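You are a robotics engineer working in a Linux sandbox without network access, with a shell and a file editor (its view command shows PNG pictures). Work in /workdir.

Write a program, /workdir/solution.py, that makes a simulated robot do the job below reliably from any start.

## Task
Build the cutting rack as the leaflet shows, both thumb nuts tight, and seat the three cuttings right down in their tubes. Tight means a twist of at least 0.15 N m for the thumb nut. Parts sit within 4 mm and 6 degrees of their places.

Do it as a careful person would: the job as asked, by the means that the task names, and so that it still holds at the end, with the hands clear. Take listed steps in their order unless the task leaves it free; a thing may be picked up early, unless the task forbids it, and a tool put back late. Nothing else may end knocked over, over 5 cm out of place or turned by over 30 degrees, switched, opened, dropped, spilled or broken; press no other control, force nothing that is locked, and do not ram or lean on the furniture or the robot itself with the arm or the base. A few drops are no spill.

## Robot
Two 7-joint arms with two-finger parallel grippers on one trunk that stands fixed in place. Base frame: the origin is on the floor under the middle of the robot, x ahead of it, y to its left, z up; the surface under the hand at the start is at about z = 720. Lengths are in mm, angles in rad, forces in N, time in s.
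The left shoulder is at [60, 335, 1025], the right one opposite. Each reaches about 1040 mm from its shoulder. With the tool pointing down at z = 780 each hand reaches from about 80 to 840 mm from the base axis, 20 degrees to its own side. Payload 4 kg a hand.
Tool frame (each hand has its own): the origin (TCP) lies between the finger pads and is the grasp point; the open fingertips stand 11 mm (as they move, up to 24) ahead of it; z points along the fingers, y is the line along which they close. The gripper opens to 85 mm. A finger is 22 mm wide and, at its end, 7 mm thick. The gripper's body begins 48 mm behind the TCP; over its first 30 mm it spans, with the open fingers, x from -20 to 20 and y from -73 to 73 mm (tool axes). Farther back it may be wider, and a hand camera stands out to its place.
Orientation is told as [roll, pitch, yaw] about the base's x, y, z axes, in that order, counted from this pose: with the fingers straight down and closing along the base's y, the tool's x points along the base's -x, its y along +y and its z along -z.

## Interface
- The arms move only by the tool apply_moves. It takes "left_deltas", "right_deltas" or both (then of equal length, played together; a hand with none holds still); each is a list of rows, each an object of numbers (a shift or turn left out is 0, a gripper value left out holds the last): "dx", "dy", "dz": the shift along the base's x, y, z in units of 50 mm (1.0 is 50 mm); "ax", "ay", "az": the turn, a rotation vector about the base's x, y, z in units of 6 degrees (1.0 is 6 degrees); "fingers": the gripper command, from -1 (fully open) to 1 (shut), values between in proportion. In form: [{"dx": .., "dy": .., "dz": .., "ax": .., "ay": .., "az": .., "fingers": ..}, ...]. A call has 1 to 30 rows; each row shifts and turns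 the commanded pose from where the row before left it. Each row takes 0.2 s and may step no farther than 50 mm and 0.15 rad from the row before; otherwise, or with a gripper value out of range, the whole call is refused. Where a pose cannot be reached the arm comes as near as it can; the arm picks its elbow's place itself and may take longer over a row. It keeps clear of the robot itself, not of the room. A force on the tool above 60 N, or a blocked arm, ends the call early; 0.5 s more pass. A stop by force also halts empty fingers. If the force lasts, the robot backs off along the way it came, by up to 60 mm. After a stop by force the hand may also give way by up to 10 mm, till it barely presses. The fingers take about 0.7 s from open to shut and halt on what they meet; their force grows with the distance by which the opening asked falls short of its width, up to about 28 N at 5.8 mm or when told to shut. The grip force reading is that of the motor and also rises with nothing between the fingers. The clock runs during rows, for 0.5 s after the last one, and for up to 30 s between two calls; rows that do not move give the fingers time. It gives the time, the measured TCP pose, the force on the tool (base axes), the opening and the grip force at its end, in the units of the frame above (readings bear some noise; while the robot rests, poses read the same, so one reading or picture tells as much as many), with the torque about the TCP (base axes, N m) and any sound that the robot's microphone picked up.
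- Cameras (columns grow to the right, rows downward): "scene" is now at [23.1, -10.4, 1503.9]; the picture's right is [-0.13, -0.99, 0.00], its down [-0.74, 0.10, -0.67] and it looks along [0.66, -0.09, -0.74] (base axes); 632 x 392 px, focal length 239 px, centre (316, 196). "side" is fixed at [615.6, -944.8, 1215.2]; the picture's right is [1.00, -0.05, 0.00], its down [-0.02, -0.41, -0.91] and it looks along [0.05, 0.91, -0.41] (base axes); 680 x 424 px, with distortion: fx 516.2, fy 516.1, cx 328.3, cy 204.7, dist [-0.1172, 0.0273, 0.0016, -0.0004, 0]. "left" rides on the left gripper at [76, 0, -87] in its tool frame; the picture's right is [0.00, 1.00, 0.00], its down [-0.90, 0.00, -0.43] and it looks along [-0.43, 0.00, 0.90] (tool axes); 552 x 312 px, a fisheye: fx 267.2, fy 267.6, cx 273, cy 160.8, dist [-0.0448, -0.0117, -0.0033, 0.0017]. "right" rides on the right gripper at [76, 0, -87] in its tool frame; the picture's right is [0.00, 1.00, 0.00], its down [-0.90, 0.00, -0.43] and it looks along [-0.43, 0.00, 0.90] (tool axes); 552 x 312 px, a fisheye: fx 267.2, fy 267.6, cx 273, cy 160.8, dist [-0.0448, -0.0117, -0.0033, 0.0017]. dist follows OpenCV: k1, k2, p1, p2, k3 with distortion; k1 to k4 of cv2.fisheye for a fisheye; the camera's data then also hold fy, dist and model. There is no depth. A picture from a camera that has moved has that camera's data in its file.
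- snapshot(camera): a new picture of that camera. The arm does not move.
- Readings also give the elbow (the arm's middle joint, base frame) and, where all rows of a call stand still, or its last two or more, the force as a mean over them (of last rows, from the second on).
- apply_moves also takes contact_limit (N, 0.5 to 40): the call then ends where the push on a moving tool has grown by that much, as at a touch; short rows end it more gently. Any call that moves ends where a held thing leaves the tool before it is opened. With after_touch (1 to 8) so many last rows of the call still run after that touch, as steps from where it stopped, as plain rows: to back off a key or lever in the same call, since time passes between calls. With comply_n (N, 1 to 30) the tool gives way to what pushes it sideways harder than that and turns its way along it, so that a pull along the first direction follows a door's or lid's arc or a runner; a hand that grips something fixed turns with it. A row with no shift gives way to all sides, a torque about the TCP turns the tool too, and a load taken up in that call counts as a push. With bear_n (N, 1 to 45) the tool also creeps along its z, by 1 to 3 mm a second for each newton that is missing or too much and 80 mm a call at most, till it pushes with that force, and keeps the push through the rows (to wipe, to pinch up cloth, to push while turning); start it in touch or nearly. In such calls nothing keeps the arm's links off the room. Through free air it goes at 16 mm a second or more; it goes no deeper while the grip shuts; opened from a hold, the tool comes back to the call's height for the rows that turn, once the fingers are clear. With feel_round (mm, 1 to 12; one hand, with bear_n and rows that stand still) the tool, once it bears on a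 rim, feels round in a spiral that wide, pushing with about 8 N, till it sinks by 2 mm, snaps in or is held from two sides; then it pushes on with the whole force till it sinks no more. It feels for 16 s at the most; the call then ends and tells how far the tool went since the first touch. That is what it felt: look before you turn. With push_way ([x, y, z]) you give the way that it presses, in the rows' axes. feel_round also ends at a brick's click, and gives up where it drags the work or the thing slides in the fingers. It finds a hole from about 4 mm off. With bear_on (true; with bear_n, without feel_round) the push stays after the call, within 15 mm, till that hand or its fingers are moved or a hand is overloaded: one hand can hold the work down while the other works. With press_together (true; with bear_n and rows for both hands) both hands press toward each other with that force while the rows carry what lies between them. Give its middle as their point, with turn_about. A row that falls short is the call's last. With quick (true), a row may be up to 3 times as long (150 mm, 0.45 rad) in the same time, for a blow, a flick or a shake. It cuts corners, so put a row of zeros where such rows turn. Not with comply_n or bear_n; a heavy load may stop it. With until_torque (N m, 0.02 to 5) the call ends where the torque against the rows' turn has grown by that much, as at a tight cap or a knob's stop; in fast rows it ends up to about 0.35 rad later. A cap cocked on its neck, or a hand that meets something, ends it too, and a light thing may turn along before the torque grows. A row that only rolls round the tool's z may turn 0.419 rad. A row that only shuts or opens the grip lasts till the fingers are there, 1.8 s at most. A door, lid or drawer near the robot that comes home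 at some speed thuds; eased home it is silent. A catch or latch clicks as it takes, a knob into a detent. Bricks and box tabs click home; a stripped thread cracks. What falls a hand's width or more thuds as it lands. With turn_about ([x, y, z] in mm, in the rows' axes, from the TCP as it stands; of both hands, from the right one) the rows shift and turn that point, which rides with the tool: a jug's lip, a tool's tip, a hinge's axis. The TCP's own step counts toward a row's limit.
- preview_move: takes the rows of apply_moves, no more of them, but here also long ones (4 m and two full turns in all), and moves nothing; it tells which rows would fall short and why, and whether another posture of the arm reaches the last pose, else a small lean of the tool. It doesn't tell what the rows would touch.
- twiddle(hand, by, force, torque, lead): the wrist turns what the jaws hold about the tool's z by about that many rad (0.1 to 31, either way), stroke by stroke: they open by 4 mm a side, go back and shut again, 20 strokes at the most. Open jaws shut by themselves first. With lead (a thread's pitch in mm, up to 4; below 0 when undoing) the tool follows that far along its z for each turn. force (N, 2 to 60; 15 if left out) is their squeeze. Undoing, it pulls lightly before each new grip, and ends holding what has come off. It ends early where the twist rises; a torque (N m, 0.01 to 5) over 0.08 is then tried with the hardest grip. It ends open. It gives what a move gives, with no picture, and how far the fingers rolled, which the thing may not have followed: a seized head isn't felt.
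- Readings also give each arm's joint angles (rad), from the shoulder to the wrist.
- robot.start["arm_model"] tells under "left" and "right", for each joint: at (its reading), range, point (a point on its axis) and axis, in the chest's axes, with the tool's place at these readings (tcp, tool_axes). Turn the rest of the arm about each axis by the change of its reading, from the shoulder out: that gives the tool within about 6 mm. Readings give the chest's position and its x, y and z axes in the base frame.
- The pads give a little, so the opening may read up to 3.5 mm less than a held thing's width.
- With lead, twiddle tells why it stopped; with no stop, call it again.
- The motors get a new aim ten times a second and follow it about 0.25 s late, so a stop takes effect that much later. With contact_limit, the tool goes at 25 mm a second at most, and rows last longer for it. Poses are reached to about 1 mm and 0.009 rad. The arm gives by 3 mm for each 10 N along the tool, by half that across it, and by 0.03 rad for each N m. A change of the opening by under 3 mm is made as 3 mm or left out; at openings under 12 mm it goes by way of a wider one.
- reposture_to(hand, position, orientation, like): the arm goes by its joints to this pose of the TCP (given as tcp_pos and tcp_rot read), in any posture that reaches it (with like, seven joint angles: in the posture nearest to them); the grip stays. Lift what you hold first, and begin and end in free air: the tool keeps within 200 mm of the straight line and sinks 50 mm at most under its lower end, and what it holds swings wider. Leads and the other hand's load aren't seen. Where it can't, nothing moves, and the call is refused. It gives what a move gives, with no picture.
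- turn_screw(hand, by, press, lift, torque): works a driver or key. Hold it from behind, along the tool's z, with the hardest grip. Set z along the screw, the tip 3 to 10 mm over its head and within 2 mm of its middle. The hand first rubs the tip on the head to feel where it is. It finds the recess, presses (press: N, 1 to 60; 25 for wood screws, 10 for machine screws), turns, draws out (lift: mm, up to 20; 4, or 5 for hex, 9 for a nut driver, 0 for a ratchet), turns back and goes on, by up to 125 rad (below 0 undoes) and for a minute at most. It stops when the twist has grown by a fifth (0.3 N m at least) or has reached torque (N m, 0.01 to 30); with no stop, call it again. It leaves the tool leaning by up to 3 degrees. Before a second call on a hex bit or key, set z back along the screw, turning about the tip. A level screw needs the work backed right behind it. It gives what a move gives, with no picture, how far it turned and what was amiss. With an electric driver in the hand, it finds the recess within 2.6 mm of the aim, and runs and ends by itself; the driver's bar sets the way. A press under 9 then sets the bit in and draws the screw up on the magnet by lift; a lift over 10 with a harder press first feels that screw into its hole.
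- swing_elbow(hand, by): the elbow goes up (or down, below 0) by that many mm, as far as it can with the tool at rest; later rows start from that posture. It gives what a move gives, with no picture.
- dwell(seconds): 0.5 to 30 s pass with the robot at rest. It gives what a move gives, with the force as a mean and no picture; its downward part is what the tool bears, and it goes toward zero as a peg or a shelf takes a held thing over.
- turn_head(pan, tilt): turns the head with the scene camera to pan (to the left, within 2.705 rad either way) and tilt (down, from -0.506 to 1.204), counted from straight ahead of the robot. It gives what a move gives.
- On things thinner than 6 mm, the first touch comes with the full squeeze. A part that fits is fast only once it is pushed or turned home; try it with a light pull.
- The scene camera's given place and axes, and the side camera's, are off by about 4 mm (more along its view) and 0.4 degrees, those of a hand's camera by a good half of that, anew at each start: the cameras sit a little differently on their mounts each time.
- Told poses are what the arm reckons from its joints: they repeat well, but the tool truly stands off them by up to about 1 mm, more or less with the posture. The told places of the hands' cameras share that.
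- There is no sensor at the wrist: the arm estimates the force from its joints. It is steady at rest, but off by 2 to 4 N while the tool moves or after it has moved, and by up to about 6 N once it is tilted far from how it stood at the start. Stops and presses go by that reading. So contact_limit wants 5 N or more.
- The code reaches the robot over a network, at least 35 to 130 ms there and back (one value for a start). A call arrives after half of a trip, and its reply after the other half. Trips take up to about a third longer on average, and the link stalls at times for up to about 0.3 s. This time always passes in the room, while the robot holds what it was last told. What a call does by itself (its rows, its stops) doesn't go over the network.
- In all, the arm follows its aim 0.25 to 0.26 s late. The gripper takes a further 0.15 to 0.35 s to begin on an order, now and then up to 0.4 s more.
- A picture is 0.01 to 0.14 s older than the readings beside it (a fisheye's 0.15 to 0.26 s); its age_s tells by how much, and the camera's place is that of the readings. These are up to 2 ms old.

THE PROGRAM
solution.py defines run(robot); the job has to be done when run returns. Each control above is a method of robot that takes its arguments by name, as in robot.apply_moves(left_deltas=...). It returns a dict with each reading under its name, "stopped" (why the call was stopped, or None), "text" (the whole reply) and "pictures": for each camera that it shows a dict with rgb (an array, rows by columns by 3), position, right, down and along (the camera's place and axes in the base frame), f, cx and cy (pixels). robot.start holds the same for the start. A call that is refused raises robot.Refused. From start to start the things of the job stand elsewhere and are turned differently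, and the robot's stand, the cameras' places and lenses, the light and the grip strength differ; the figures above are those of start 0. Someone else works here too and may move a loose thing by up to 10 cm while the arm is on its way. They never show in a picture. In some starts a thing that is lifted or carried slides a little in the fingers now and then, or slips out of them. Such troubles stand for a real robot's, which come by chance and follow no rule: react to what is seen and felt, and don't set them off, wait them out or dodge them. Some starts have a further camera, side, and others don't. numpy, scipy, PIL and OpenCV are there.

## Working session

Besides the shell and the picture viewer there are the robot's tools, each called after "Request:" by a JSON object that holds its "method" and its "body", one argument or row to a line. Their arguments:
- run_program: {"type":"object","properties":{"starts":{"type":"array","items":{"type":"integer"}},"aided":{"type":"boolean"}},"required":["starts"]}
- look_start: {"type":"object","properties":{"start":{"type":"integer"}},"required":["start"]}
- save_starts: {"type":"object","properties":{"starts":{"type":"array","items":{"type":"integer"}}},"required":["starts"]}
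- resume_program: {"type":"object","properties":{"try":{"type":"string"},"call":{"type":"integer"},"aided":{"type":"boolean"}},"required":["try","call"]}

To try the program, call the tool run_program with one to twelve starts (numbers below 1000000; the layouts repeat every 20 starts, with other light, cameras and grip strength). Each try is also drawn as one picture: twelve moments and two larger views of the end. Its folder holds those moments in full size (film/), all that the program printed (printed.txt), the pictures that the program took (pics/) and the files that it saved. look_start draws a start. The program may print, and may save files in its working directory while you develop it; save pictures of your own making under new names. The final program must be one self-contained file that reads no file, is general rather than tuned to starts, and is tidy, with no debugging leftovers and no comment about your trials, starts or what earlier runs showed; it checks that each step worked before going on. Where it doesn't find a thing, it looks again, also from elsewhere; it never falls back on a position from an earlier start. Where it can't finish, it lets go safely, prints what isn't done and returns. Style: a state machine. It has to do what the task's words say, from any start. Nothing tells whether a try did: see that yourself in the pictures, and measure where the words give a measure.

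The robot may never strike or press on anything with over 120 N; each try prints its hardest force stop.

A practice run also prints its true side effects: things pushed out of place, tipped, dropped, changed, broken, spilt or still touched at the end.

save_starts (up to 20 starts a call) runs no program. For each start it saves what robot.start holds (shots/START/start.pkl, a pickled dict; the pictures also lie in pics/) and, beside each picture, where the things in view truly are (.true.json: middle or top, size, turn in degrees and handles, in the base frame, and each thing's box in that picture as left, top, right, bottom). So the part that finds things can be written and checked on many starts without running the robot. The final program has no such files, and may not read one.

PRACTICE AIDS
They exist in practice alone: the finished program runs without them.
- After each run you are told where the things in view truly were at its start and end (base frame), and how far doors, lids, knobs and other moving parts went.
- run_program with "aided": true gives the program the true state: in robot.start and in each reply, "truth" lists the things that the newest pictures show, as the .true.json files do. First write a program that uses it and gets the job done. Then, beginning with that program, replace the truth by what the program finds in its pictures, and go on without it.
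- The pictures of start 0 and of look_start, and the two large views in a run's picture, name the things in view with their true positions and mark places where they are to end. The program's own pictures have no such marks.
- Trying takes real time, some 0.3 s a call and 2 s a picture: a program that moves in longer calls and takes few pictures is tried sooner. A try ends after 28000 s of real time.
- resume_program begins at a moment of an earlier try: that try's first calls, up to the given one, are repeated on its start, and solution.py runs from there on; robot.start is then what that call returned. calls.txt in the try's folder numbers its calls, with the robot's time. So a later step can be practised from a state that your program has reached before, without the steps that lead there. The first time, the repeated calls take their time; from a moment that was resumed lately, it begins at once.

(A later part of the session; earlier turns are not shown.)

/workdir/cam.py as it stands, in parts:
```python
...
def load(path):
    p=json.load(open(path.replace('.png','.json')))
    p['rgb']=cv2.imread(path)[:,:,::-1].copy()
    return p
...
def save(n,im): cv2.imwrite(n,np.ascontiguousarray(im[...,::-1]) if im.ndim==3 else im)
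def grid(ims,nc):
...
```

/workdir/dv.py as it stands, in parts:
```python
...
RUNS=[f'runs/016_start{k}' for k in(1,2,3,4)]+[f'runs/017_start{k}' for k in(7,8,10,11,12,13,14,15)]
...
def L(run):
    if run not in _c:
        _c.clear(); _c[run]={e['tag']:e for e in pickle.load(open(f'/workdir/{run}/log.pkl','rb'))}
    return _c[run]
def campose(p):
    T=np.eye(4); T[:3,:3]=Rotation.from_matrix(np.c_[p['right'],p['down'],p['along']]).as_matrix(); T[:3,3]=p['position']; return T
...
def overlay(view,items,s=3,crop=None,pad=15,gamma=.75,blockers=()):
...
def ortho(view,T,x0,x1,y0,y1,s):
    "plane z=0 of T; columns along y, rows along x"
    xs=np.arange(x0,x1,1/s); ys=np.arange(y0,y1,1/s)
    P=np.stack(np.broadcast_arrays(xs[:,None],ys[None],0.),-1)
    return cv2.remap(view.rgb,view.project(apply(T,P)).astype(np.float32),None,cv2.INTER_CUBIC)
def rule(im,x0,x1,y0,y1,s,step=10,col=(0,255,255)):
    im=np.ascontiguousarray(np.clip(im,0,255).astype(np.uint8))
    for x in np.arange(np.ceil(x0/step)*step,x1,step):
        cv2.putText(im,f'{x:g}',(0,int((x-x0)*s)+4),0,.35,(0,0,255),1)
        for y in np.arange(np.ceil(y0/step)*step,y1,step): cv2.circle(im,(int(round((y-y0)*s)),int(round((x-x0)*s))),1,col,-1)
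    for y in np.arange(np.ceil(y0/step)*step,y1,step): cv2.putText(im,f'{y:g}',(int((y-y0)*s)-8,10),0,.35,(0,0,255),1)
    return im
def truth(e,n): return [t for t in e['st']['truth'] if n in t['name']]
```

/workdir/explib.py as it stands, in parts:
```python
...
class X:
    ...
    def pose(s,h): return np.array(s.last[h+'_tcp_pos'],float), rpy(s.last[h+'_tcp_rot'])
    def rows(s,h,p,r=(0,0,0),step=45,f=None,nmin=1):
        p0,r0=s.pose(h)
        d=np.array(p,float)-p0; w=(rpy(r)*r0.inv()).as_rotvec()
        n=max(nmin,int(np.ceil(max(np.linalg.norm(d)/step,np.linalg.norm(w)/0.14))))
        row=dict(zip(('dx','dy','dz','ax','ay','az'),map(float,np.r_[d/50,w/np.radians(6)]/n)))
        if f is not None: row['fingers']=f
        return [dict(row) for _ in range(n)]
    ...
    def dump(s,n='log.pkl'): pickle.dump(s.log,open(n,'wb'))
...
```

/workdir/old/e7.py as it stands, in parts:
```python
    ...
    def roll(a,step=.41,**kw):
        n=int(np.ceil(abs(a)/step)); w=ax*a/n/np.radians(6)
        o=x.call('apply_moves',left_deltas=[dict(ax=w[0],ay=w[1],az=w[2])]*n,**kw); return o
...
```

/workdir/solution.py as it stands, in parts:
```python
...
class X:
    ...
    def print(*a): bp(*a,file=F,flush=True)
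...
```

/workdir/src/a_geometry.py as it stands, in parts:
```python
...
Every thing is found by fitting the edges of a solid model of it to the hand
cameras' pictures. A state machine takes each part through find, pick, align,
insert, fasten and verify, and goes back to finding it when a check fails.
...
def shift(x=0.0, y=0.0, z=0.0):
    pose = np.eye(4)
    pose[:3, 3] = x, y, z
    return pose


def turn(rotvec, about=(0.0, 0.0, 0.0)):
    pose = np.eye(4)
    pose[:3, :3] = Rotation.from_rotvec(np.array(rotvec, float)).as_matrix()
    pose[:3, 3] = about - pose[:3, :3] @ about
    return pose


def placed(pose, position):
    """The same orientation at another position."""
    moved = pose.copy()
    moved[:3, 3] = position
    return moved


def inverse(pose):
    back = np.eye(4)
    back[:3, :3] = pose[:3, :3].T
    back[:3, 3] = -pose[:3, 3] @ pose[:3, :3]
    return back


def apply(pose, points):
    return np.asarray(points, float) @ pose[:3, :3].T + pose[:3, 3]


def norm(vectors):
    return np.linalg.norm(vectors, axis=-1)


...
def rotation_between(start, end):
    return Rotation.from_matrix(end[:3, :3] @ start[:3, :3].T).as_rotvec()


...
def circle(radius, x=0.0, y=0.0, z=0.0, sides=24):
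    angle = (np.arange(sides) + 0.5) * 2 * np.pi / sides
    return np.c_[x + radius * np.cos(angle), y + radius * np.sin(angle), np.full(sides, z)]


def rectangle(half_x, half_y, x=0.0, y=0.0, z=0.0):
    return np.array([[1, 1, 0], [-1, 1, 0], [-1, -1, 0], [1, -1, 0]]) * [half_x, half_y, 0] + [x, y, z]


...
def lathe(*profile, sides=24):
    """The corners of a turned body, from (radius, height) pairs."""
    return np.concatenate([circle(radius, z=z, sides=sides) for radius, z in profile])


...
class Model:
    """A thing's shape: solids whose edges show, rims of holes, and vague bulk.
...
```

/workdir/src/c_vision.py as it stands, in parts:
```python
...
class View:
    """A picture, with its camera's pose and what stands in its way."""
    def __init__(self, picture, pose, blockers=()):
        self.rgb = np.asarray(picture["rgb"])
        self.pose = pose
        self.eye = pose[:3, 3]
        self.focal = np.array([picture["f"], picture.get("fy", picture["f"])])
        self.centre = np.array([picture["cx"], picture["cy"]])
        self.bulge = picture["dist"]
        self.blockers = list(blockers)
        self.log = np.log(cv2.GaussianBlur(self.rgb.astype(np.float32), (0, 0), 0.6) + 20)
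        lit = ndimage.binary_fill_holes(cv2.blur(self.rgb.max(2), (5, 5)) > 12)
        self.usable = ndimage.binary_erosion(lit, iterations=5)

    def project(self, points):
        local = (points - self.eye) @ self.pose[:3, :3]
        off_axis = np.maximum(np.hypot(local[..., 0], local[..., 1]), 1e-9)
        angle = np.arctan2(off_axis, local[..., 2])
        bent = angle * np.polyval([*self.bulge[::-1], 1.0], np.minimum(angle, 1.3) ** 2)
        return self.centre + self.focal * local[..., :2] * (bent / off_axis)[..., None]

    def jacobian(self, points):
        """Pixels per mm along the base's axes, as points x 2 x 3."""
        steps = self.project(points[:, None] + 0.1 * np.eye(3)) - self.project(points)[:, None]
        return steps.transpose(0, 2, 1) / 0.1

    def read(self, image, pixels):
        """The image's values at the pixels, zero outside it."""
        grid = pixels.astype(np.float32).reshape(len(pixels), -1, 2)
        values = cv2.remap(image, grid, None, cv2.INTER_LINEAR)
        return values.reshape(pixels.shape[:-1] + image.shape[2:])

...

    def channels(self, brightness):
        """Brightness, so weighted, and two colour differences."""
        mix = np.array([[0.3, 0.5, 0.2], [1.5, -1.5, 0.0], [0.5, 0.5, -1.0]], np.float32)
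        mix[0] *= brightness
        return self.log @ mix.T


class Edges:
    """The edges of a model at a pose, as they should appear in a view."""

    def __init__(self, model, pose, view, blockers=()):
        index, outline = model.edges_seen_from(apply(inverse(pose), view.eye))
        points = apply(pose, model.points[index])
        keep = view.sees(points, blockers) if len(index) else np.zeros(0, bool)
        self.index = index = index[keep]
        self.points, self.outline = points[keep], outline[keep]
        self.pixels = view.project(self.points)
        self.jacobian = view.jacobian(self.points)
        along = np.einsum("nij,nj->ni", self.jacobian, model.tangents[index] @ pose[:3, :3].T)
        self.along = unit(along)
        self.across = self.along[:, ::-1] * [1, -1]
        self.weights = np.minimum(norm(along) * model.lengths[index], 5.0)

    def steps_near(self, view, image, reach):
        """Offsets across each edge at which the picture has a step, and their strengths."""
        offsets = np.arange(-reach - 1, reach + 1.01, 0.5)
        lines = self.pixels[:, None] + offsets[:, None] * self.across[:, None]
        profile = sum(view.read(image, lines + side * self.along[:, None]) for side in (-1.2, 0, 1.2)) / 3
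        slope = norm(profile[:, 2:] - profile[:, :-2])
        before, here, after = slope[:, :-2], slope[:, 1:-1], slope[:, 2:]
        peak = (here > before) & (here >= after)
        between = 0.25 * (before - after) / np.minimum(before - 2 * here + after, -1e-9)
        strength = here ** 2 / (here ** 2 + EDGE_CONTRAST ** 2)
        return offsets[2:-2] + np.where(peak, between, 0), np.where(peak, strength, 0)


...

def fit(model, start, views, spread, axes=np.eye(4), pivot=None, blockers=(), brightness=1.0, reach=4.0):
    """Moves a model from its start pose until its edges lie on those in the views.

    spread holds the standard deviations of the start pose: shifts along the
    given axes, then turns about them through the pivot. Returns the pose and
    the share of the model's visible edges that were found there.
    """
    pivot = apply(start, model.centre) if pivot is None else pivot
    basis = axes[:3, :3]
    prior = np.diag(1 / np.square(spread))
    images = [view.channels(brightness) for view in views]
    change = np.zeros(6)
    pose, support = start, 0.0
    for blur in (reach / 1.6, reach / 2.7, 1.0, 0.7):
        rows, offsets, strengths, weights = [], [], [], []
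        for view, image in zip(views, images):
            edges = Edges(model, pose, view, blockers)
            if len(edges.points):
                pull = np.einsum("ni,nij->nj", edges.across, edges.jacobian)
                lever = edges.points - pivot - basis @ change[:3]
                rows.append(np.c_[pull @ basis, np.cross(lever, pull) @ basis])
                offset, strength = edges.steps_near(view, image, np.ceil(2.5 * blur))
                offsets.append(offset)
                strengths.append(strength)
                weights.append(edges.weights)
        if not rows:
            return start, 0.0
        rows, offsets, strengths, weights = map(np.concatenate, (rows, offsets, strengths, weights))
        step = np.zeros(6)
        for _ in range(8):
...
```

```bash
cd /workdir && cat > bundle.py <<'EOF'
from dv import *
from scipy.optimize import least_squares
def collect(model,P,v,img,reach=2):
    E=Edges(model,P,v)
    off,st=E.steps_near(v,img,reach)
    m=st*np.exp(-.5*(off/1.2)**2); k=m.argmax(1); i=np.arange(len(k)); ok=m[i,k]>.3
    return E.index[ok],(E.pixels+off[i,k][:,None]*E.across)[ok],E.across[ok],E.weights[ok]
def hand(w):
    z=24-13*max(0,(w-24)/61)**2
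    return Model(bulk=[box(12,5,z-40,z+1,y=s*(w/2+3.5)) for s in(-1,1)]+[np.r_[box(14,8,z-40,z-30,y=s*(w/2+12)),box(20,30,-70,-60,y=s*35)] for s in(-1,1)],solids=[box(1,1,-100,-99)])
EOF
cat > t5.py <<'EOF'
from bundle import *
cle=[c for sx in(-1,1) for sy in(-1,1) for c in (box(3.5,14,-20,-10,sx*44,sy*105),box(14,3.5,-20,-10,sx*33,sy*116))]
B=Model([box(40,112,-20,0)],[rectangle(17.25,7.5,y=y) for y in(-90,90)]+[circle(12.75,y=y) for y in(-46,0,46)],cle)
UP=Model([box(17,7,-14,0),np.r_[box(32,7,0,10),box(22,7,57,58)],lathe((3,58),(3,77))])
RAIL=Model([box(21,106,-10,0)])
TUBE=Model([lathe((12,0),(12,92),sides=12)])
out=pickle.load(open('v/t3.pkl','rb'))
res={}
for run in RUNS:
    for tag,h,C,T,P,q,w in out[run]:
        e=L(run)[tag]; p=e['pic']; bl=[(hand(e['st'][e['cam']+'_gripper_width']),T)]
        for t in truth(e,'upright'):
            if t['tilt']<10: bl.append((UP,P@inverse(shift(718,-75,752))@shift(*t['centre'])@shift(z=-31.5)))
        for t in truth(e,'tube rail'): bl.append((RAIL,shift(*t['centre'])@shift(z=5)))
        for t in truth(e,'rooting'): bl.append((TUBE,shift(*t['centre'])@shift(z=-46)))
        v=View(p,C,bl)
        g=cv2.GaussianBlur(v.rgb.astype(np.float32),(0,0),.6)/255
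        for name,img in(('log',v.channels(1)),('srgb',g),('lin',g**2.2*1.5)):
            res.setdefault(name,{}).setdefault(run,[]).append((tag,h,C,T,{k:p[k] for k in('f','fy','cx','cy','dist')},collect(B,P,v,img)))
pickle.dump((B.points,res),open('v/t5.pkl','wb'))
EOF
time python3 t5.py; cat > t6.py <<'EOF'
from bundle import *
PTS,res=pickle.load(open('v/t5.pkl','rb'))
class V(View):
    def __init__(s,p,pose): s.pose=pose;s.eye=pose[:3,3];s.focal=np.array([p['f'],p['fy']]);s.centre=np.array([p['cx'],p['cy']]);s.bulge=p['dist']
def D(x): return shift(*x[:3])@turn(x[3:6])
def solve(rows,focal,usetcp=False):
    n=len(rows)
    M={h:np.mean([inverse(T)@C for _,hh,C,T,_,_ in rows if hh==h],0) for h in('left','right')}
    # linearised: per picture 6 nuisance parameters eliminated
    x=np.zeros(18); nu=np.zeros((n,6))
    def r1(i,x,u):
        tag,h,C,T,p,(idx,uv,nn,w)=rows[i]
        k=0 if h=='left' else 7
        if usetcp: C=T@M[h]
        v=V(p,C@D(u)@D(x[k:k+6])); v.focal=v.focal*(1+x[k+6])
        P=apply(shift(718+x[14],-75+x[15],752+x[16])@turn(Z*x[17]),PTS[idx])
        return ((v.project(P)-uv)*nn).sum(1)
    sp=np.array(([2]*3+[.006]*3+[focal])*2+[2,2,2,.01]); su=np.array([.4]*3+[.001]*3)
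    for it in range(4):
        H=np.diag(np.r_[1/sp**2,np.tile(1/su**2,n)]); g=-H@np.r_[x,nu.ravel()]; rs=[]
        for i in range(n):
            r=r1(i,x,nu[i]); J=np.array([(r1(i,x+1e-5*d[:18],nu[i]+1e-5*d[18:])-r)/1e-5 for d in np.eye(24)]).T
            w=rows[i][5][3]/12/.3**2/(1+(r/(3,1,.5,.5)[it])**2); ii=np.r_[0:18,18+6*i:24+6*i]
            H[np.ix_(ii,ii)]+=J.T@(J*w[:,None]); g[ii]-=J.T@(w*r); rs.append(r)
        d=np.linalg.solve(H,g); x+=d[:18]; nu+=d[18:].reshape(n,6)
    return x,nu,np.median(np.abs(np.concatenate(rs))),np.sqrt(np.diag(np.linalg.inv(H)))[:18]
if __name__=='__main__':
  for name in('log','srgb','lin'):
    for focal in (.02,):
      print(name,focal)
      for run in RUNS[4:]:
        x,nu,m,sd=solve(res[name][run],focal); sc=np.array([1,1,1,57.3,57.3,57.3,100]*2+[1,1,1,57.3])
        print(run[-2:],x*sc,round(m,3),nu.std(0)[:3])
  print(sd*sc)
EOF
python3 t6.py
```

```text
log 0.02
t7 [ 1.61  2.16 -7.57 -0.35 -0.16  0.16 -0.12 -0.25  2.46 -0.58 -0.16 -0.25  0.13 -0.14  0.28  1.23  0.26  0.05] 0.273 [0.77 0.35 0.62]
t8 [ 1.49 -1.25 -3.95 -0.08  0.24 -0.2  -0.07  4.32 -0.07 -1.33  0.15 -0.19 -0.2  -0.14  0.31  1.71 -0.2   0.02] 0.24 [0.75 0.46 0.58]
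10 [ 0.05  1.9  -1.33 -0.37 -0.26 -0.02  0.16  4.52 -1.41 -1.84  0.15 -0.16 -0.04 -0.24  0.41  0.42 -0.32  0.09] 0.245 [0.34 0.36 0.23]
11 [ 5.12  1.7  -2.91 -0.18  0.43 -0.09  0.05 -0.61  0.4  -3.07  0.16  0.07 -0.04 -0.51 -0.11  0.97  0.53  0.06] 0.341 [0.43 0.45 0.24]
12 [ 4.59 -1.21 -2.32 -0.27  0.08 -0.14 -0.02  1.39  0.4  -1.59  0.38 -0.24  0.09 -0.42  0.22  1.51 -0.36  0.  ] 0.272 [0.62 0.4  0.54]
13 [ 2.47  1.63 -3.37  0.04  0.01 -0.2   0.14  2.59  0.6  -0.03  0.18  0.05  0.09 -0.22 -0.52  0.17  0.2  -0.1 ] 0.244 [0.45 0.35 0.44]
14 [ 1.65  2.59 -2.73  0.    0.   -0.01  0.03  1.35 -1.2   3.3  -0.04 -0.34 -0.25 -0.19  0.27  1.48  0.65 -0.01] 0.268 [0.35 0.36 0.32]
15 [ 6.45 -0.45 -3.    0.09  0.06  0.01  0.16  1.82  0.8  -2.52  0.4  -0.33  0.12 -0.33  0.84  1.96 -0.07  0.02] 0.261 [0.38 0.33 0.27]
srgb 0.02
t7 [ 1.29  2.05 -7.03 -0.4  -0.19  0.16 -0.04 -0.    2.17 -0.03 -0.22 -0.3   0.1  -0.09  0.59  1.08  0.36  0.05] 0.179 [0.76 0.32 0.63]
t8 [ 1.27 -1.31 -3.85 -0.08  0.21 -0.24  0.02  4.35 -0.21 -0.9   0.11 -0.21 -0.19 -0.15  0.4   1.51 -0.    0.04] 0.17 [0.73 0.45 0.58]
10 [-0.23  1.91 -0.87 -0.38 -0.27 -0.02  0.17  4.49 -1.79 -1.77  0.05 -0.16 -0.02 -0.17  0.52  0.29 -0.09  0.08] 0.16 [0.32 0.3  0.22]
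11 [ 4.74  1.06 -2.17 -0.34  0.44 -0.11  0.05 -0.45 -0.31 -3.21 -0.01  0.04 -0.06 -0.29  0.18  0.78  0.56  0.05] 0.217 [0.39 0.4  0.27]
12 [ 4.46 -1.2  -1.93 -0.26  0.04 -0.16  0.05  1.44 -0.63 -2.02  0.12 -0.24  0.06 -0.19  0.43  1.41 -0.28  0.02] 0.179 [0.57 0.36 0.51]
13 [ 2.36  1.57 -2.79  0.02 -0.01 -0.21  0.13  2.77 -0.16 -0.1   0.01  0.02  0.08 -0.1  -0.36  0.11  0.27 -0.09] 0.167 [0.43 0.33 0.42]
14 [ 1.38  2.35 -2.39 -0.06 -0.01 -0.02  0.1   1.35 -1.46  3.39 -0.11 -0.35 -0.23 -0.12  0.38  1.37  0.88 -0.03] 0.175 [0.34 0.34 0.35]
15 [ 6.26 -0.6  -2.46  0.04  0.05  0.02  0.13  1.86  0.22 -3.1   0.26 -0.34  0.12 -0.13  0.89  1.9   0.17  0.01] 0.181 [0.34 0.29 0.25]
lin 0.02
t7 [ 0.74  1.77 -6.58 -0.48 -0.21  0.15 -0.   -0.01  1.87 -0.09 -0.28 -0.32  0.09  0.02  0.6   0.81  0.66  0.06] 0.16 [0.68 0.29 0.56]
t8 [ 0.77 -1.58 -3.54 -0.13  0.18 -0.26  0.08  4.3  -0.51 -0.9   0.05 -0.21 -0.21 -0.05  0.38  1.23  0.21  0.06] 0.16 [0.68 0.43 0.56]
10 [-0.69  1.81 -0.21 -0.42 -0.28 -0.03  0.16  4.31 -2.14 -1.47 -0.03 -0.15 -0.01 -0.1   0.67  0.09  0.09  0.09] 0.158 [0.3  0.25 0.18]
11 [ 4.01  0.35 -1.24 -0.53  0.46 -0.13  0.03 -0.71 -1.11 -3.56 -0.2   0.08 -0.04 -0.03  0.39  0.6   0.79  0.06] 0.171 [0.33 0.3  0.25]
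12 [ 4.09 -1.28 -1.32 -0.31 -0.01 -0.17  0.1   1.18 -1.82 -2.21 -0.15 -0.2   0.08  0.01  0.68  1.2  -0.09  0.02] 0.163 [0.44 0.31 0.43]
13 [ 1.9   1.33 -2.27 -0.05 -0.02 -0.22  0.12  2.73 -0.73  0.05 -0.12  0.    0.08 -0.06 -0.28 -0.11  0.47 -0.07] 0.157 [0.41 0.29 0.38]
14 [ 0.79  2.04 -1.88 -0.13 -0.03 -0.03  0.12  1.2  -1.67  3.45 -0.16 -0.34 -0.23 -0.04  0.36  1.1   1.18 -0.01] 0.166 [0.36 0.34 0.33]
15 [ 5.73 -0.69 -1.66 -0.    0.05  0.01  0.08  1.82 -0.33 -3.43  0.14 -0.34  0.12  0.06  0.94  1.72  0.43  0.01] 0.157 [0.27 0.22 0.22]
[0.26 0.26 0.39 0.04 0.05 0.03 0.07 0.2  0.24 0.45 0.05 0.03 0.03 0.08 0.24 0.14 0.28 0.04]
real	0m8.482s
user	0m8.344s
sys	0m0.325s
```

```bash
cd /workdir && cat > t7.py <<'EOF'
from t6 import *
cal={}
for run in RUNS:
    x,nu,m,sd=solve(res['lin'][run],1e-5)
    cal[run]={'left':D(x[:6]),'right':D(x[7:13]),'base':x[14:]}
    x2,nu2,m2,_=solve(res['lin'][run],1e-5,True)
    print(run[-3:],x[[0,1,2,7,8,9,14,15,16]],np.degrees(x[[3,4,5,10,11,12]]),nu.std(0)[:3],'tcp',nu2.std(0)[:3])
pickle.dump(cal,open('v/cal.pkl','wb'))
ims=[]
acc={}
for run in RUNS:
    for tag in('ovL','ovR'):
        e=L(run).get(tag)
        if e is None: continue
        T=tcp(e); w=e['st'][e['cam']+'_gripper_width']/2
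        v=View(e['pic'],campose(e['pic'])@cal[run][e['cam']])
        for s in(-1,1):
            F=np.eye(4); F[:3,:3]=np.c_[-Z,X,Y]; F[:3,3]=[0,s*w,0]
            acc.setdefault((tag,s,'in'),[]).append(ortho(v,T@F,-20,35,-20,20,8))
            F=np.eye(4); F[:3,:3]=np.c_[-Z,s*Y,X]; F[:3,3]=[11,s*w,0]
            acc.setdefault((tag,s,'side'),[]).append(ortho(v,T@F,-20,35,-20,20,8))
save('v/a.png',grid([rule(255*(np.mean(acc[k],0)/255)**.5,-20,35,-20,20,8,5) for k in sorted(acc,key=lambda k:k[2])],4))
EOF
python3 t7.py
```

```text
rt1 [ 0.85 -0.56  0.61 -0.58  1.7  -3.2  -0.32 -1.18  0.29] [-0.52  0.17  0.34 -0.13  0.37  0.06] [0.4  0.34 0.25] tcp [0.38 0.32 0.24]
rt2 [-0.87 -0.31 -1.59  2.92 -0.74  1.03  0.18 -0.09 -1.1 ] [-0.46  0.17 -0.15 -0.46  0.18  0.07] [0.44 0.29 0.38] tcp [0.47 0.24 0.39]
rt3 [-0.5  -1.28 -3.72  2.86  0.2  -3.49  0.95  0.87 -0.04] [-0.05 -0.03  0.04  0.   -0.27  0.08] [0.38 0.41 0.23] tcp [0.33 0.35 0.21]
rt4 [ 0.46  0.8  -3.93 -2.12  0.14  2.52  0.97  0.93 -1.9 ] [-0.53 -0.11 -0.33 -0.34  0.49 -0.07] [0.2  0.19 0.17] tcp [0.22 0.19 0.18]
rt7 [ 0.73  1.78 -6.58 -0.01  1.88 -0.01  0.61  0.8   0.66] [-0.48 -0.21  0.15 -0.28 -0.32  0.09] [0.68 0.29 0.56] tcp [0.62 0.25 0.5 ]
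rt8 [ 0.67 -1.63 -3.36  4.3  -0.51 -1.12  0.35  1.25  0.22] [-0.15  0.21 -0.26  0.05 -0.21 -0.21] [0.68 0.43 0.55] tcp [0.61 0.36 0.48]
t10 [-0.9   1.72  0.12  4.3  -2.15 -1.9   0.6   0.12  0.12] [-0.45 -0.23 -0.02 -0.03 -0.15 -0.01] [0.29 0.25 0.17] tcp [0.31 0.21 0.21]
t11 [ 3.97  0.34 -1.17 -0.71 -1.12 -3.67  0.38  0.61  0.8 ] [-0.54  0.47 -0.13 -0.2   0.08 -0.04] [0.33 0.3  0.25] tcp [0.33 0.22 0.21]
t12 [ 3.93 -1.34 -1.08  1.18 -1.81 -2.19  0.67  1.19 -0.08] [-0.33  0.03 -0.17 -0.15 -0.2   0.08] [0.44 0.31 0.43] tcp [0.4  0.22 0.37]
t13 [ 1.73  1.25 -2.    2.73 -0.73 -0.17 -0.31 -0.09  0.48] [-0.07  0.03 -0.22 -0.12  0.01  0.07] [0.4  0.29 0.39] tcp [0.45 0.28 0.35]
t14 [ 0.62  1.96 -1.61  1.19 -1.67  3.27  0.34  1.11  1.2 ] [-0.15  0.01 -0.03 -0.16 -0.34 -0.23] [0.36 0.34 0.32] tcp [0.36 0.34 0.32]
t15 [ 5.58 -0.74 -1.48  1.81 -0.32 -3.23  0.94  1.7   0.44] [-0.01  0.08  0.01  0.14 -0.34  0.12] [0.27 0.22 0.22] tcp [0.22 0.18 0.17]
```

View /workdir/v/a.png

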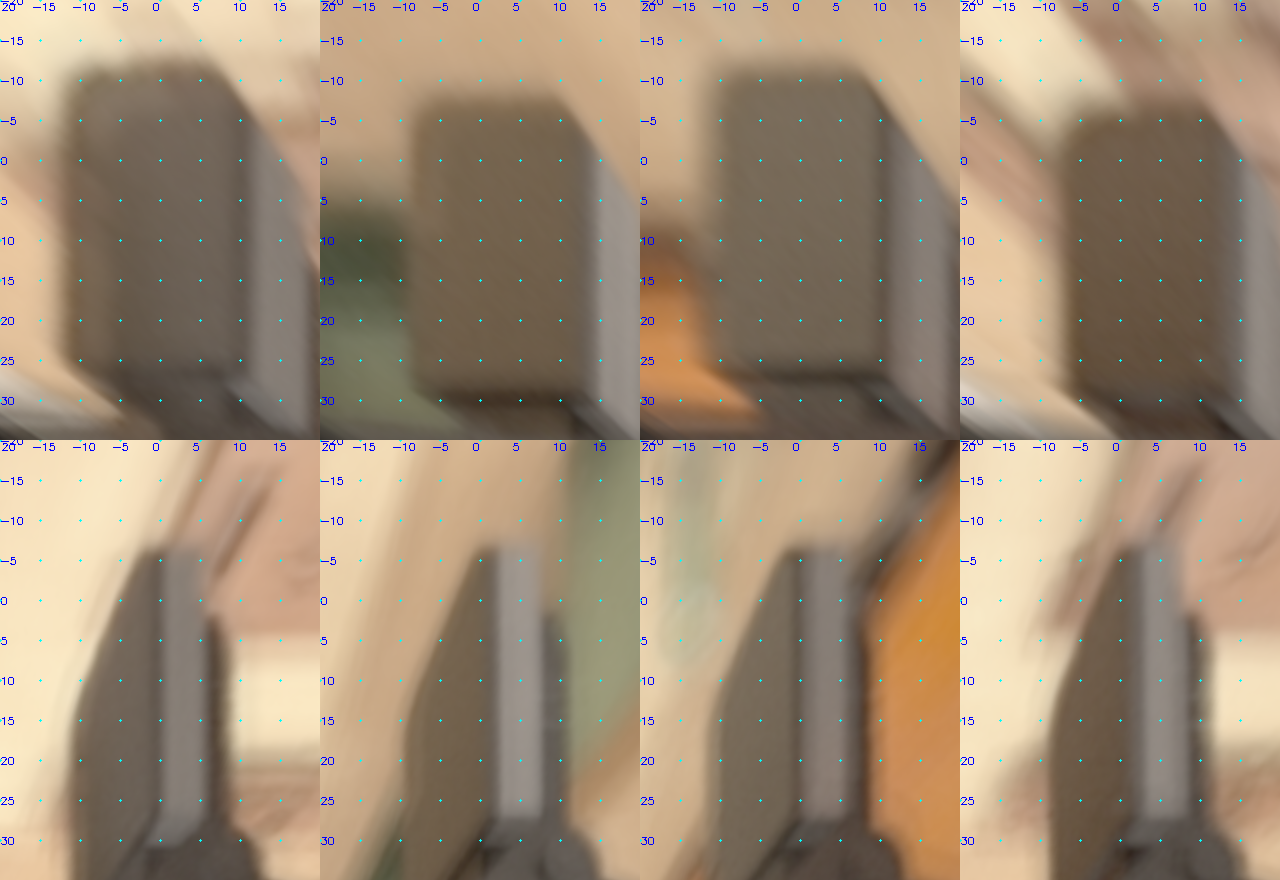

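```bash
cd /workdir && python3 - <<'EOF'
s=open('src/c_vision.py').read()
s=s.replace('''        self.log = np.log(cv2.GaussianBlur(self.rgb.astype(np.float32), (0, 0), 0.6) + 20)
''','''        self.light = cv2.GaussianBlur((self.rgb.astype(np.float32) / 255) ** 2.2 + 0.008, (0, 0), 0.6)
''')
a=s.index('    def channels(self'); b=s.index('class Edges')
s=s[:a]+'\n'+s[b:]
a=s.index('    def steps_near'); b=s.index('def fit(')
s=s[:a]+'''    def steps_near(self, view, reach, brightness):
        """Offsets across each edge at which the picture has a step, and their strengths."""
        offsets = np.arange(-reach - 1, reach + 1.01, 0.5)
        lines = self.pixels[:, None] + offsets[:, None] * self.across[:, None]
        profile = sum(view.read(view.light, lines + side * self.along[:, None]) for side in (-1.2, 0, 1.2)) + 1e-4
        profile /= profile.mean(1, keepdims=True)
        slope = norm((profile[:, 2:] - profile[:, :-2]) @ colour_mix(brightness))
        before, here, after = slope[:, :-2], slope[:, 1:-1], slope[:, 2:]
        peak = (here > before) & (here >= after)
        between = 0.25 * (before - after) / np.minimum(before - 2 * here + after, -1e-9)
        strength = edge_strength(here / profile[:, 2:-2].mean(2))
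        return offsets[2:-2] + np.where(peak, between, 0), np.where(peak, strength, 0)


def colour_mix(brightness):
    """From red, green and blue to brightness, so weighted, and two colour differences."""
    return np.array([[0.3 * brightness, 1.5, 0.5], [0.5 * brightness, -1.5, 0.5], [0.2 * brightness, 0, -1]], np.float32)


def edge_strength(contrast):
    return contrast ** 2 / (contrast ** 2 + 0.1 ** 2)


'''+s[b:]
s=s.replace("    images = [view.channels(brightness) for view in views]\n","").replace("for view, image in zip(views, images):","for view in views:").replace("edges.steps_near(view, image, np.ceil(2.5 * blur))","edges.steps_near(view, np.ceil(2.5 * blur), brightness)")
open('src/c_vision.py','w').write(s)
s=open('bundle.py').read()
s=s.replace("def collect(model,P,v,img,reach=2):","def collect(model,P,v,br=1,reach=2):").replace("E.steps_near(v,img,reach)","E.steps_near(v,reach,br)")
open('bundle.py','w').write(s)
EOF
cat > t8.py <<'EOF'
from bundle import *
def pads(p,w=42.65):
    hx,tip,cx,cz,bot,y0,s0,s1,st,sb=p
    rims=[];bulk=[]
    for s in(-1,1):
        o=np.array([[hx,bot],[hx,tip-cz],[hx-cx,tip],[cx-hx,tip],[-hx,tip-cz],[-hx,bot]])
        f=np.c_[o[:,0],np.full(6,s*(w+y0)),o[:,1]]
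        rims.append(f if s>0 else f[::-1])
        r=np.array([[hx,s*(w+s0),sb],[hx,s*(w+s1),sb],[hx,s*(w+s1),st],[hx,s*(w+s0),st]])
        rims.append(r if s>0 else r[::-1])
        bulk.append(box(9,2,-20,0,y=s*(w+4)))
    return rims,bulk
p0=np.array([11,10.5,2.5,3.5,-27,0,1.5,7,7,-27])
views=[]
for k in range(20):
    st=pickle.load(open(f'shots/{k}/start.pkl','rb'))
    for h in('left','right'):
        e=dict(cam=h,st=st,pic=st['pictures'][h]); views.append((k,h,View(e['pic'],campose(e['pic'])),tcp(e),st[h+'_gripper_width']))
def coarse(m,T,v):
    E=Edges(m,T,v); best=(0,)
    g=np.log(v.light)@colour_mix(1); gx=cv2.Sobel(g,-1,1,0)/8; gy=cv2.Sobel(g,-1,0,1)/8
    r=np.arange(-8,8.1,.8); S=np.stack(np.meshgrid(r,r,np.arange(-8,8.1,2)),-1).reshape(-1,3)@v.pose[:3,:3].T
    sub=slice(None,None,2)
    U=E.pixels[sub][None]+np.einsum('nij,sj->sni',E.jacobian[sub],S)
    sc=edge_strength(norm(v.read(gx,U)*E.across[sub,0,None]+v.read(gy,U)*E.across[sub,1,None])/2)@E.weights[sub]
    return shift(*S[sc.argmax()])@T
if __name__=='__main__':
  p=p0.copy(); P={}
  for it in range(3):
    rims,bulk=pads(p); m=Model(rims=rims,bulk=bulk,spacing=1.5)
    # shape derivative by the same sampling
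    cnt=[max(1,round(norm(b-a)/1.5)) for r in rims for a,b in zip(r,np.roll(r,-1,0))]
    def pts(p): 
        segs=[(a,b) for r in pads(p)[0] for a,b in zip(r,np.roll(r,-1,0))]
        return np.concatenate([a+(np.arange(c)[:,None]+.5)/c*(b-a) for (a,b),c in zip(segs,cnt)])
    dP=np.stack([(pts(p+1e-3*d)-pts(p))/1e-3 for d in np.eye(len(p))],-1)
    H=np.eye(len(p))/np.array([1,1,1,1,1,.3,1,1,1,1])**2;g=-H@(p-p0);A=[];RR=[]
    for k,h,v,T,w in views:
        if (k,h) not in P: P[k,h]=coarse(m,T,v)
        Q,q=fit(m,P[k,h],[v],[3]*3+[.003]*3,pivot=v.eye,reach=3); 
        if it==0: P[k,h]=placed(T,T[:3,3]+(Q[:3,3]-T[:3,3]))
        A.append(np.r_[vec(v.pose,T@inverse(Q)@v.pose),Q[:3,3]@T[:3,:3]-T[:3,3]@T[:3,:3],q])
        idx,uv,nn,ww=collect(m,Q,v); W=apply(Q,m.points[idx]); r=((uv-v.project(W))*nn).sum(1); pull=np.einsum('ni,nij->nj',nn,v.jacobian(W))
        Js=np.einsum('nj,njk->nk',pull@Q[:3,:3],dP[idx]); Jp=np.c_[pull,np.cross(W-v.eye,pull)]; ww=ww/6/(1+(r/.5)**2)
        Hp=Jp.T@(Jp*ww[:,None])+np.diag([1/9]*3+[1/.003**2]*3); C=Js.T@(Jp*ww[:,None])
        H+=Js.T@(Js*ww[:,None])-C@np.linalg.solve(Hp,C.T); g+=Js.T@(ww*r); RR.append(np.median(abs(r)))
    p+=np.linalg.solve(H,g); A=np.array(A); print(p,'\n',A.mean(0),A.std(0),np.mean(RR),A[:,-1].min())
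  cal=pickle.load(open('v/cal.pkl','rb'))
  for run in RUNS:
    k=int(run.split('start')[1]); print(k,A[2*k,:6],A[2*k,:3]-cal[run]['left'][:3,3],A[2*k+1,:6],A[2*k+1,:3]-cal[run]['right'][:3,3])
  ims=[overlay(v,[(m,fit(m,P[k,h],[v],[3]*3+[.003]*3,pivot=v.eye,reach=3)[0])],4,(x,180,x+100,305),gamma=.5) for k,h,v,T,w in views[20:24] for x in(110,340)]
  save('v/a.png',grid(ims,4))
EOF
time python3 t8.py
```

```text
[ 12.13  15.64   2.84   3.56 -25.73   4.48   6.37  11.92  12.   -25.72] 
 [ 0.5   0.27 -1.32 -0.04  0.04  0.   -0.26 -0.58  1.36  0.83] [1.55 1.41 2.88 0.03 0.07 0.11 1.67 1.58 2.74 0.03] 0.2586881652474384 0.7518825211013278
[ 11.59   9.56   2.67   3.67 -30.47   2.38   4.32   9.61   5.93 -30.26] 
 [ 0.39  0.85 -3.36 -0.01 -0.04 -0.04 -0.67 -0.33  3.41  0.35] [1.65 1.62 3.   0.03 0.06 0.09 1.7  1.68 2.96 0.03] 0.32019662372768 0.29038041338806714
[ 11.3    8.34   2.6    3.65 -30.52   0.98   2.83   7.87   4.65 -30.3 ] 
 [ 0.19  0.7  -1.18 -0.01 -0.01  0.01  0.15 -0.16  1.38  0.32] [1.89 1.57 3.68 0.03 0.08 0.09 1.92 1.91 3.51 0.06] 0.4288109114510002 0.2450207894485329
1 [ 0.36  2.13 -0.62 -0.02 -0.06 -0.1 ] [-0.49  2.69 -1.23] [ 0.17  2.62 -3.   -0.04  0.06 -0.  ] [0.75 0.92 0.2 ]
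2 [-3.8   1.65 -5.13  0.04  0.13  0.07] [-2.93  1.96 -3.54] [ 1.65  1.22  0.14 -0.06 -0.02  0.1 ] [-1.27  1.96 -0.89]
3 [-2.12 -3.14 -5.03 -0.01  0.05  0.02] [-1.62 -1.86 -1.31] [ 3.25  0.95 -5.61  0.06  0.03  0.02] [ 0.39  0.75 -2.12]
4 [-1.24  1.67 -7.54 -0.   -0.09 -0.02] [-1.7   0.87 -3.61] [-0.4   2.57 -0.97 -0.02 -0.01 -0.04] [ 1.72  2.43 -3.49]
7 [ 0.03  3.45 -9.42 -0.03  0.16  0.05] [-0.7   1.68 -2.84] [-2.82  2.61  0.14  0.03 -0.08  0.14] [-2.81  0.73  0.15]
8 [-2.71 -1.86 -5.4  -0.04  0.11  0.07] [-3.38 -0.23 -2.04] [ 1.99 -0.64  0.54 -0.05 -0.03 -0.02] [-2.31 -0.13  1.66]
10 [-3.18  3.35 -1.59 -0.05 -0.24 -0.03] [-2.27  1.63 -1.71] [ 3.59 -0.34 -0.13  0.01  0.01  0.01] [-0.71  1.82  1.77]
11 [ 2.65  0.29 -1.83 -0.01 -0.03  0.13] [-1.32 -0.04 -0.66] [ 0.43  0.46 -2.94 -0.01  0.07 -0.03] [1.14 1.57 0.73]
12 [ 3.02 -0.93 -0.57 -0.01 -0.    0.09] [-0.91  0.41  0.51] [-0.65 -0.83 -0.64 -0.01  0.01 -0.07] [-1.82  0.98  1.55]
13 [ 0.42  2.15 -0.52 -0.02  0.01  0.06] [-1.31  0.9   1.48] [ 2.23  0.03  1.46 -0.07 -0.01  0.07] [-0.49  0.76  1.63]
14 [-1.68  1.89 -1.23  0.03  0.02  0.2 ] [-2.3  -0.07  0.38] [-1.16 -1.02  5.71 -0.03  0.01  0.14] [-2.35  0.66  2.43]
15 [ 1.63 -0.6  -3.44 -0.01 -0.01  0.  ] [-3.95  0.13 -1.96] [-1.01 -0.78 -3.72  0.   -0.   -0.01] [-2.82 -0.46 -0.49]
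real	0m3.669s
user	0m5.870s
sys	0m0.328s
```

View /workdir/v/a.png

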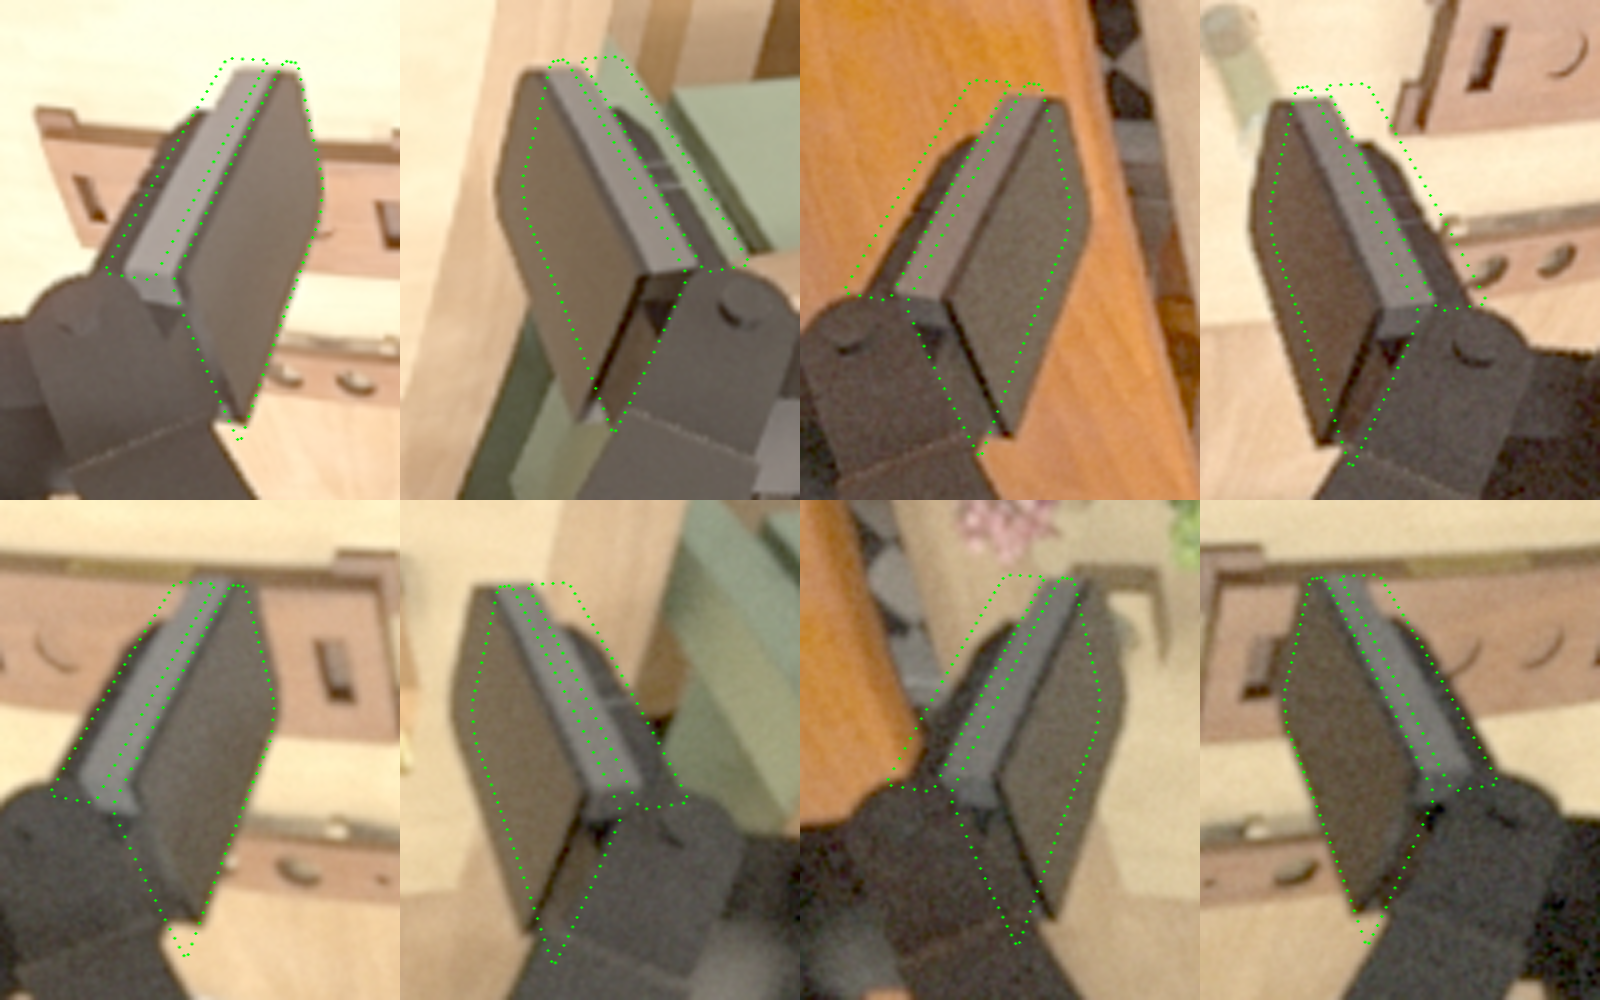

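```bash
cd /workdir && python3 - <<'EOF'
s=open('t8.py').read()
s=s.replace("g+=Js.T@(ww*r);","dx=np.r_[apply(Q@inverse(T),v.eye)-v.eye,rotation_between(T,Q)]; g+=Js.T@(ww*r)-C@np.linalg.solve(Hp,Jp.T@(ww*r)-np.array([1/9]*3+[1/.003**2]*3)*dx);")
s=s.replace("np.array([1,1,1,1,1,.3,1,1,1,1])","np.array([.2,1,1,1,1,.1,1,1,1,1])").replace("for it in range(3):","for it in range(4):")
open('t8.py','w').write(s)
EOF
time python3 t8.py
```

```text
[ 10.95  11.05   2.59   3.23 -26.36  -0.07   1.66   6.63   7.77 -26.35] 
 [ 0.5   0.27 -1.32 -0.04  0.04  0.   -0.26 -0.58  1.36  0.83] [1.55 1.41 2.88 0.03 0.07 0.11 1.67 1.58 2.74 0.03] 0.2586881652474384 0.7518825211013278
[ 10.94  11.03   2.73   3.18 -26.37  -0.07   1.68   6.6    7.82 -26.36] 
 [ 0.49  0.1  -0.59 -0.03  0.05  0.01 -0.11 -0.58  0.61  0.88] [1.55 1.41 2.87 0.03 0.07 0.11 1.67 1.58 2.74 0.03] 0.10788396913558278 0.797906275195399
[ 10.94  11.03   2.85   3.17 -26.37  -0.07   1.68   6.59   7.84 -26.37] 
 [ 0.49  0.12 -0.59 -0.03  0.05  0.01 -0.1  -0.58  0.62  0.88] [1.55 1.41 2.87 0.03 0.07 0.11 1.67 1.58 2.74 0.03] 0.10177985848858832 0.7953015008013727
[ 10.94  11.04   2.92   3.17 -26.37  -0.07   1.68   6.59   7.84 -26.37] 
 [ 0.49  0.12 -0.59 -0.03  0.05  0.01 -0.1  -0.58  0.62  0.88] [1.55 1.41 2.87 0.04 0.07 0.11 1.67 1.58 2.74 0.03] 0.10183585928753414 0.795307235462951
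1 [ 1.91  0.81  1.34 -0.05  0.15  0.16] [1.06 1.36 0.73] [-0.08  2.23 -3.02 -0.06  0.2   0.08] [0.5  0.53 0.18]
2 [-1.63  1.2  -2.54 -0.07  0.1  -0.04] [-0.76  1.52 -0.95] [ 1.47  0.76  0.1  -0.08  0.2   0.24] [-1.45  1.5  -0.93]
3 [-2.12 -1.73 -4.38  0.01  0.11  0.09] [-1.62 -0.45 -0.67] [ 1.38  0.27 -3.27 -0.01 -0.02  0.05] [-1.48  0.07  0.22]
4 [-0.68  1.36 -5.27 -0.03 -0.01 -0.1 ] [-1.14  0.55 -1.34] [-0.37  2.26 -0.89  0.03 -0.07 -0.09] [ 1.75  2.12 -3.41]
7 [-1.23  1.93 -6.87 -0.07  0.01  0.16] [-1.96  0.15 -0.29] [-1.64  1.97  0.81 -0.02  0.01  0.07] [-1.62  0.09  0.81]
8 [-0.43 -1.96 -2.98 -0.02  0.06 -0.1 ] [-1.1  -0.32  0.39] [ 1.99 -0.92  0.17  0.01  0.01 -0.08] [-2.31 -0.41  1.29]
10 [-1.66  2.25  0.16 -0.07 -0.05 -0.03] [-0.76  0.53  0.04] [ 3.67 -2.53 -1.43 -0.05 -0.    0.  ] [-0.64 -0.38  0.47]
11 [ 3.12  0.47 -1.01 -0.02  0.17  0.06] [-0.85  0.14  0.17] [-0.98  0.05 -3.04  0.01  0.07  0.04] [-0.28  1.16  0.63]
12 [ 3.01 -1.14 -1.02 -0.02  0.01 -0.05] [-0.91  0.2   0.06] [-1.27 -1.8  -1.65 -0.    0.05  0.08] [-2.44  0.    0.54]
13 [ 1.05  1.29 -1.51 -0.01  0.01 -0.08] [-0.67  0.04  0.49] [ 2.11 -0.15  1.05 -0.02  0.11  0.09] [-0.62  0.58  1.22]
14 [-0.5   1.   -0.69 -0.01  0.06  0.  ] [-1.12 -0.97  0.93] [-0.76 -2.08  4.61 -0.01 -0.1  -0.21] [-1.95 -0.41  1.34]
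15 [ 2.33 -0.62 -2.17 -0.01  0.04  0.02] [-3.25  0.11 -0.7 ] [-0.12 -0.93 -2.51  0.03 -0.01  0.06] [-1.93 -0.61  0.72]
real	0m4.055s
user	0m6.253s
sys	0m0.468s
```

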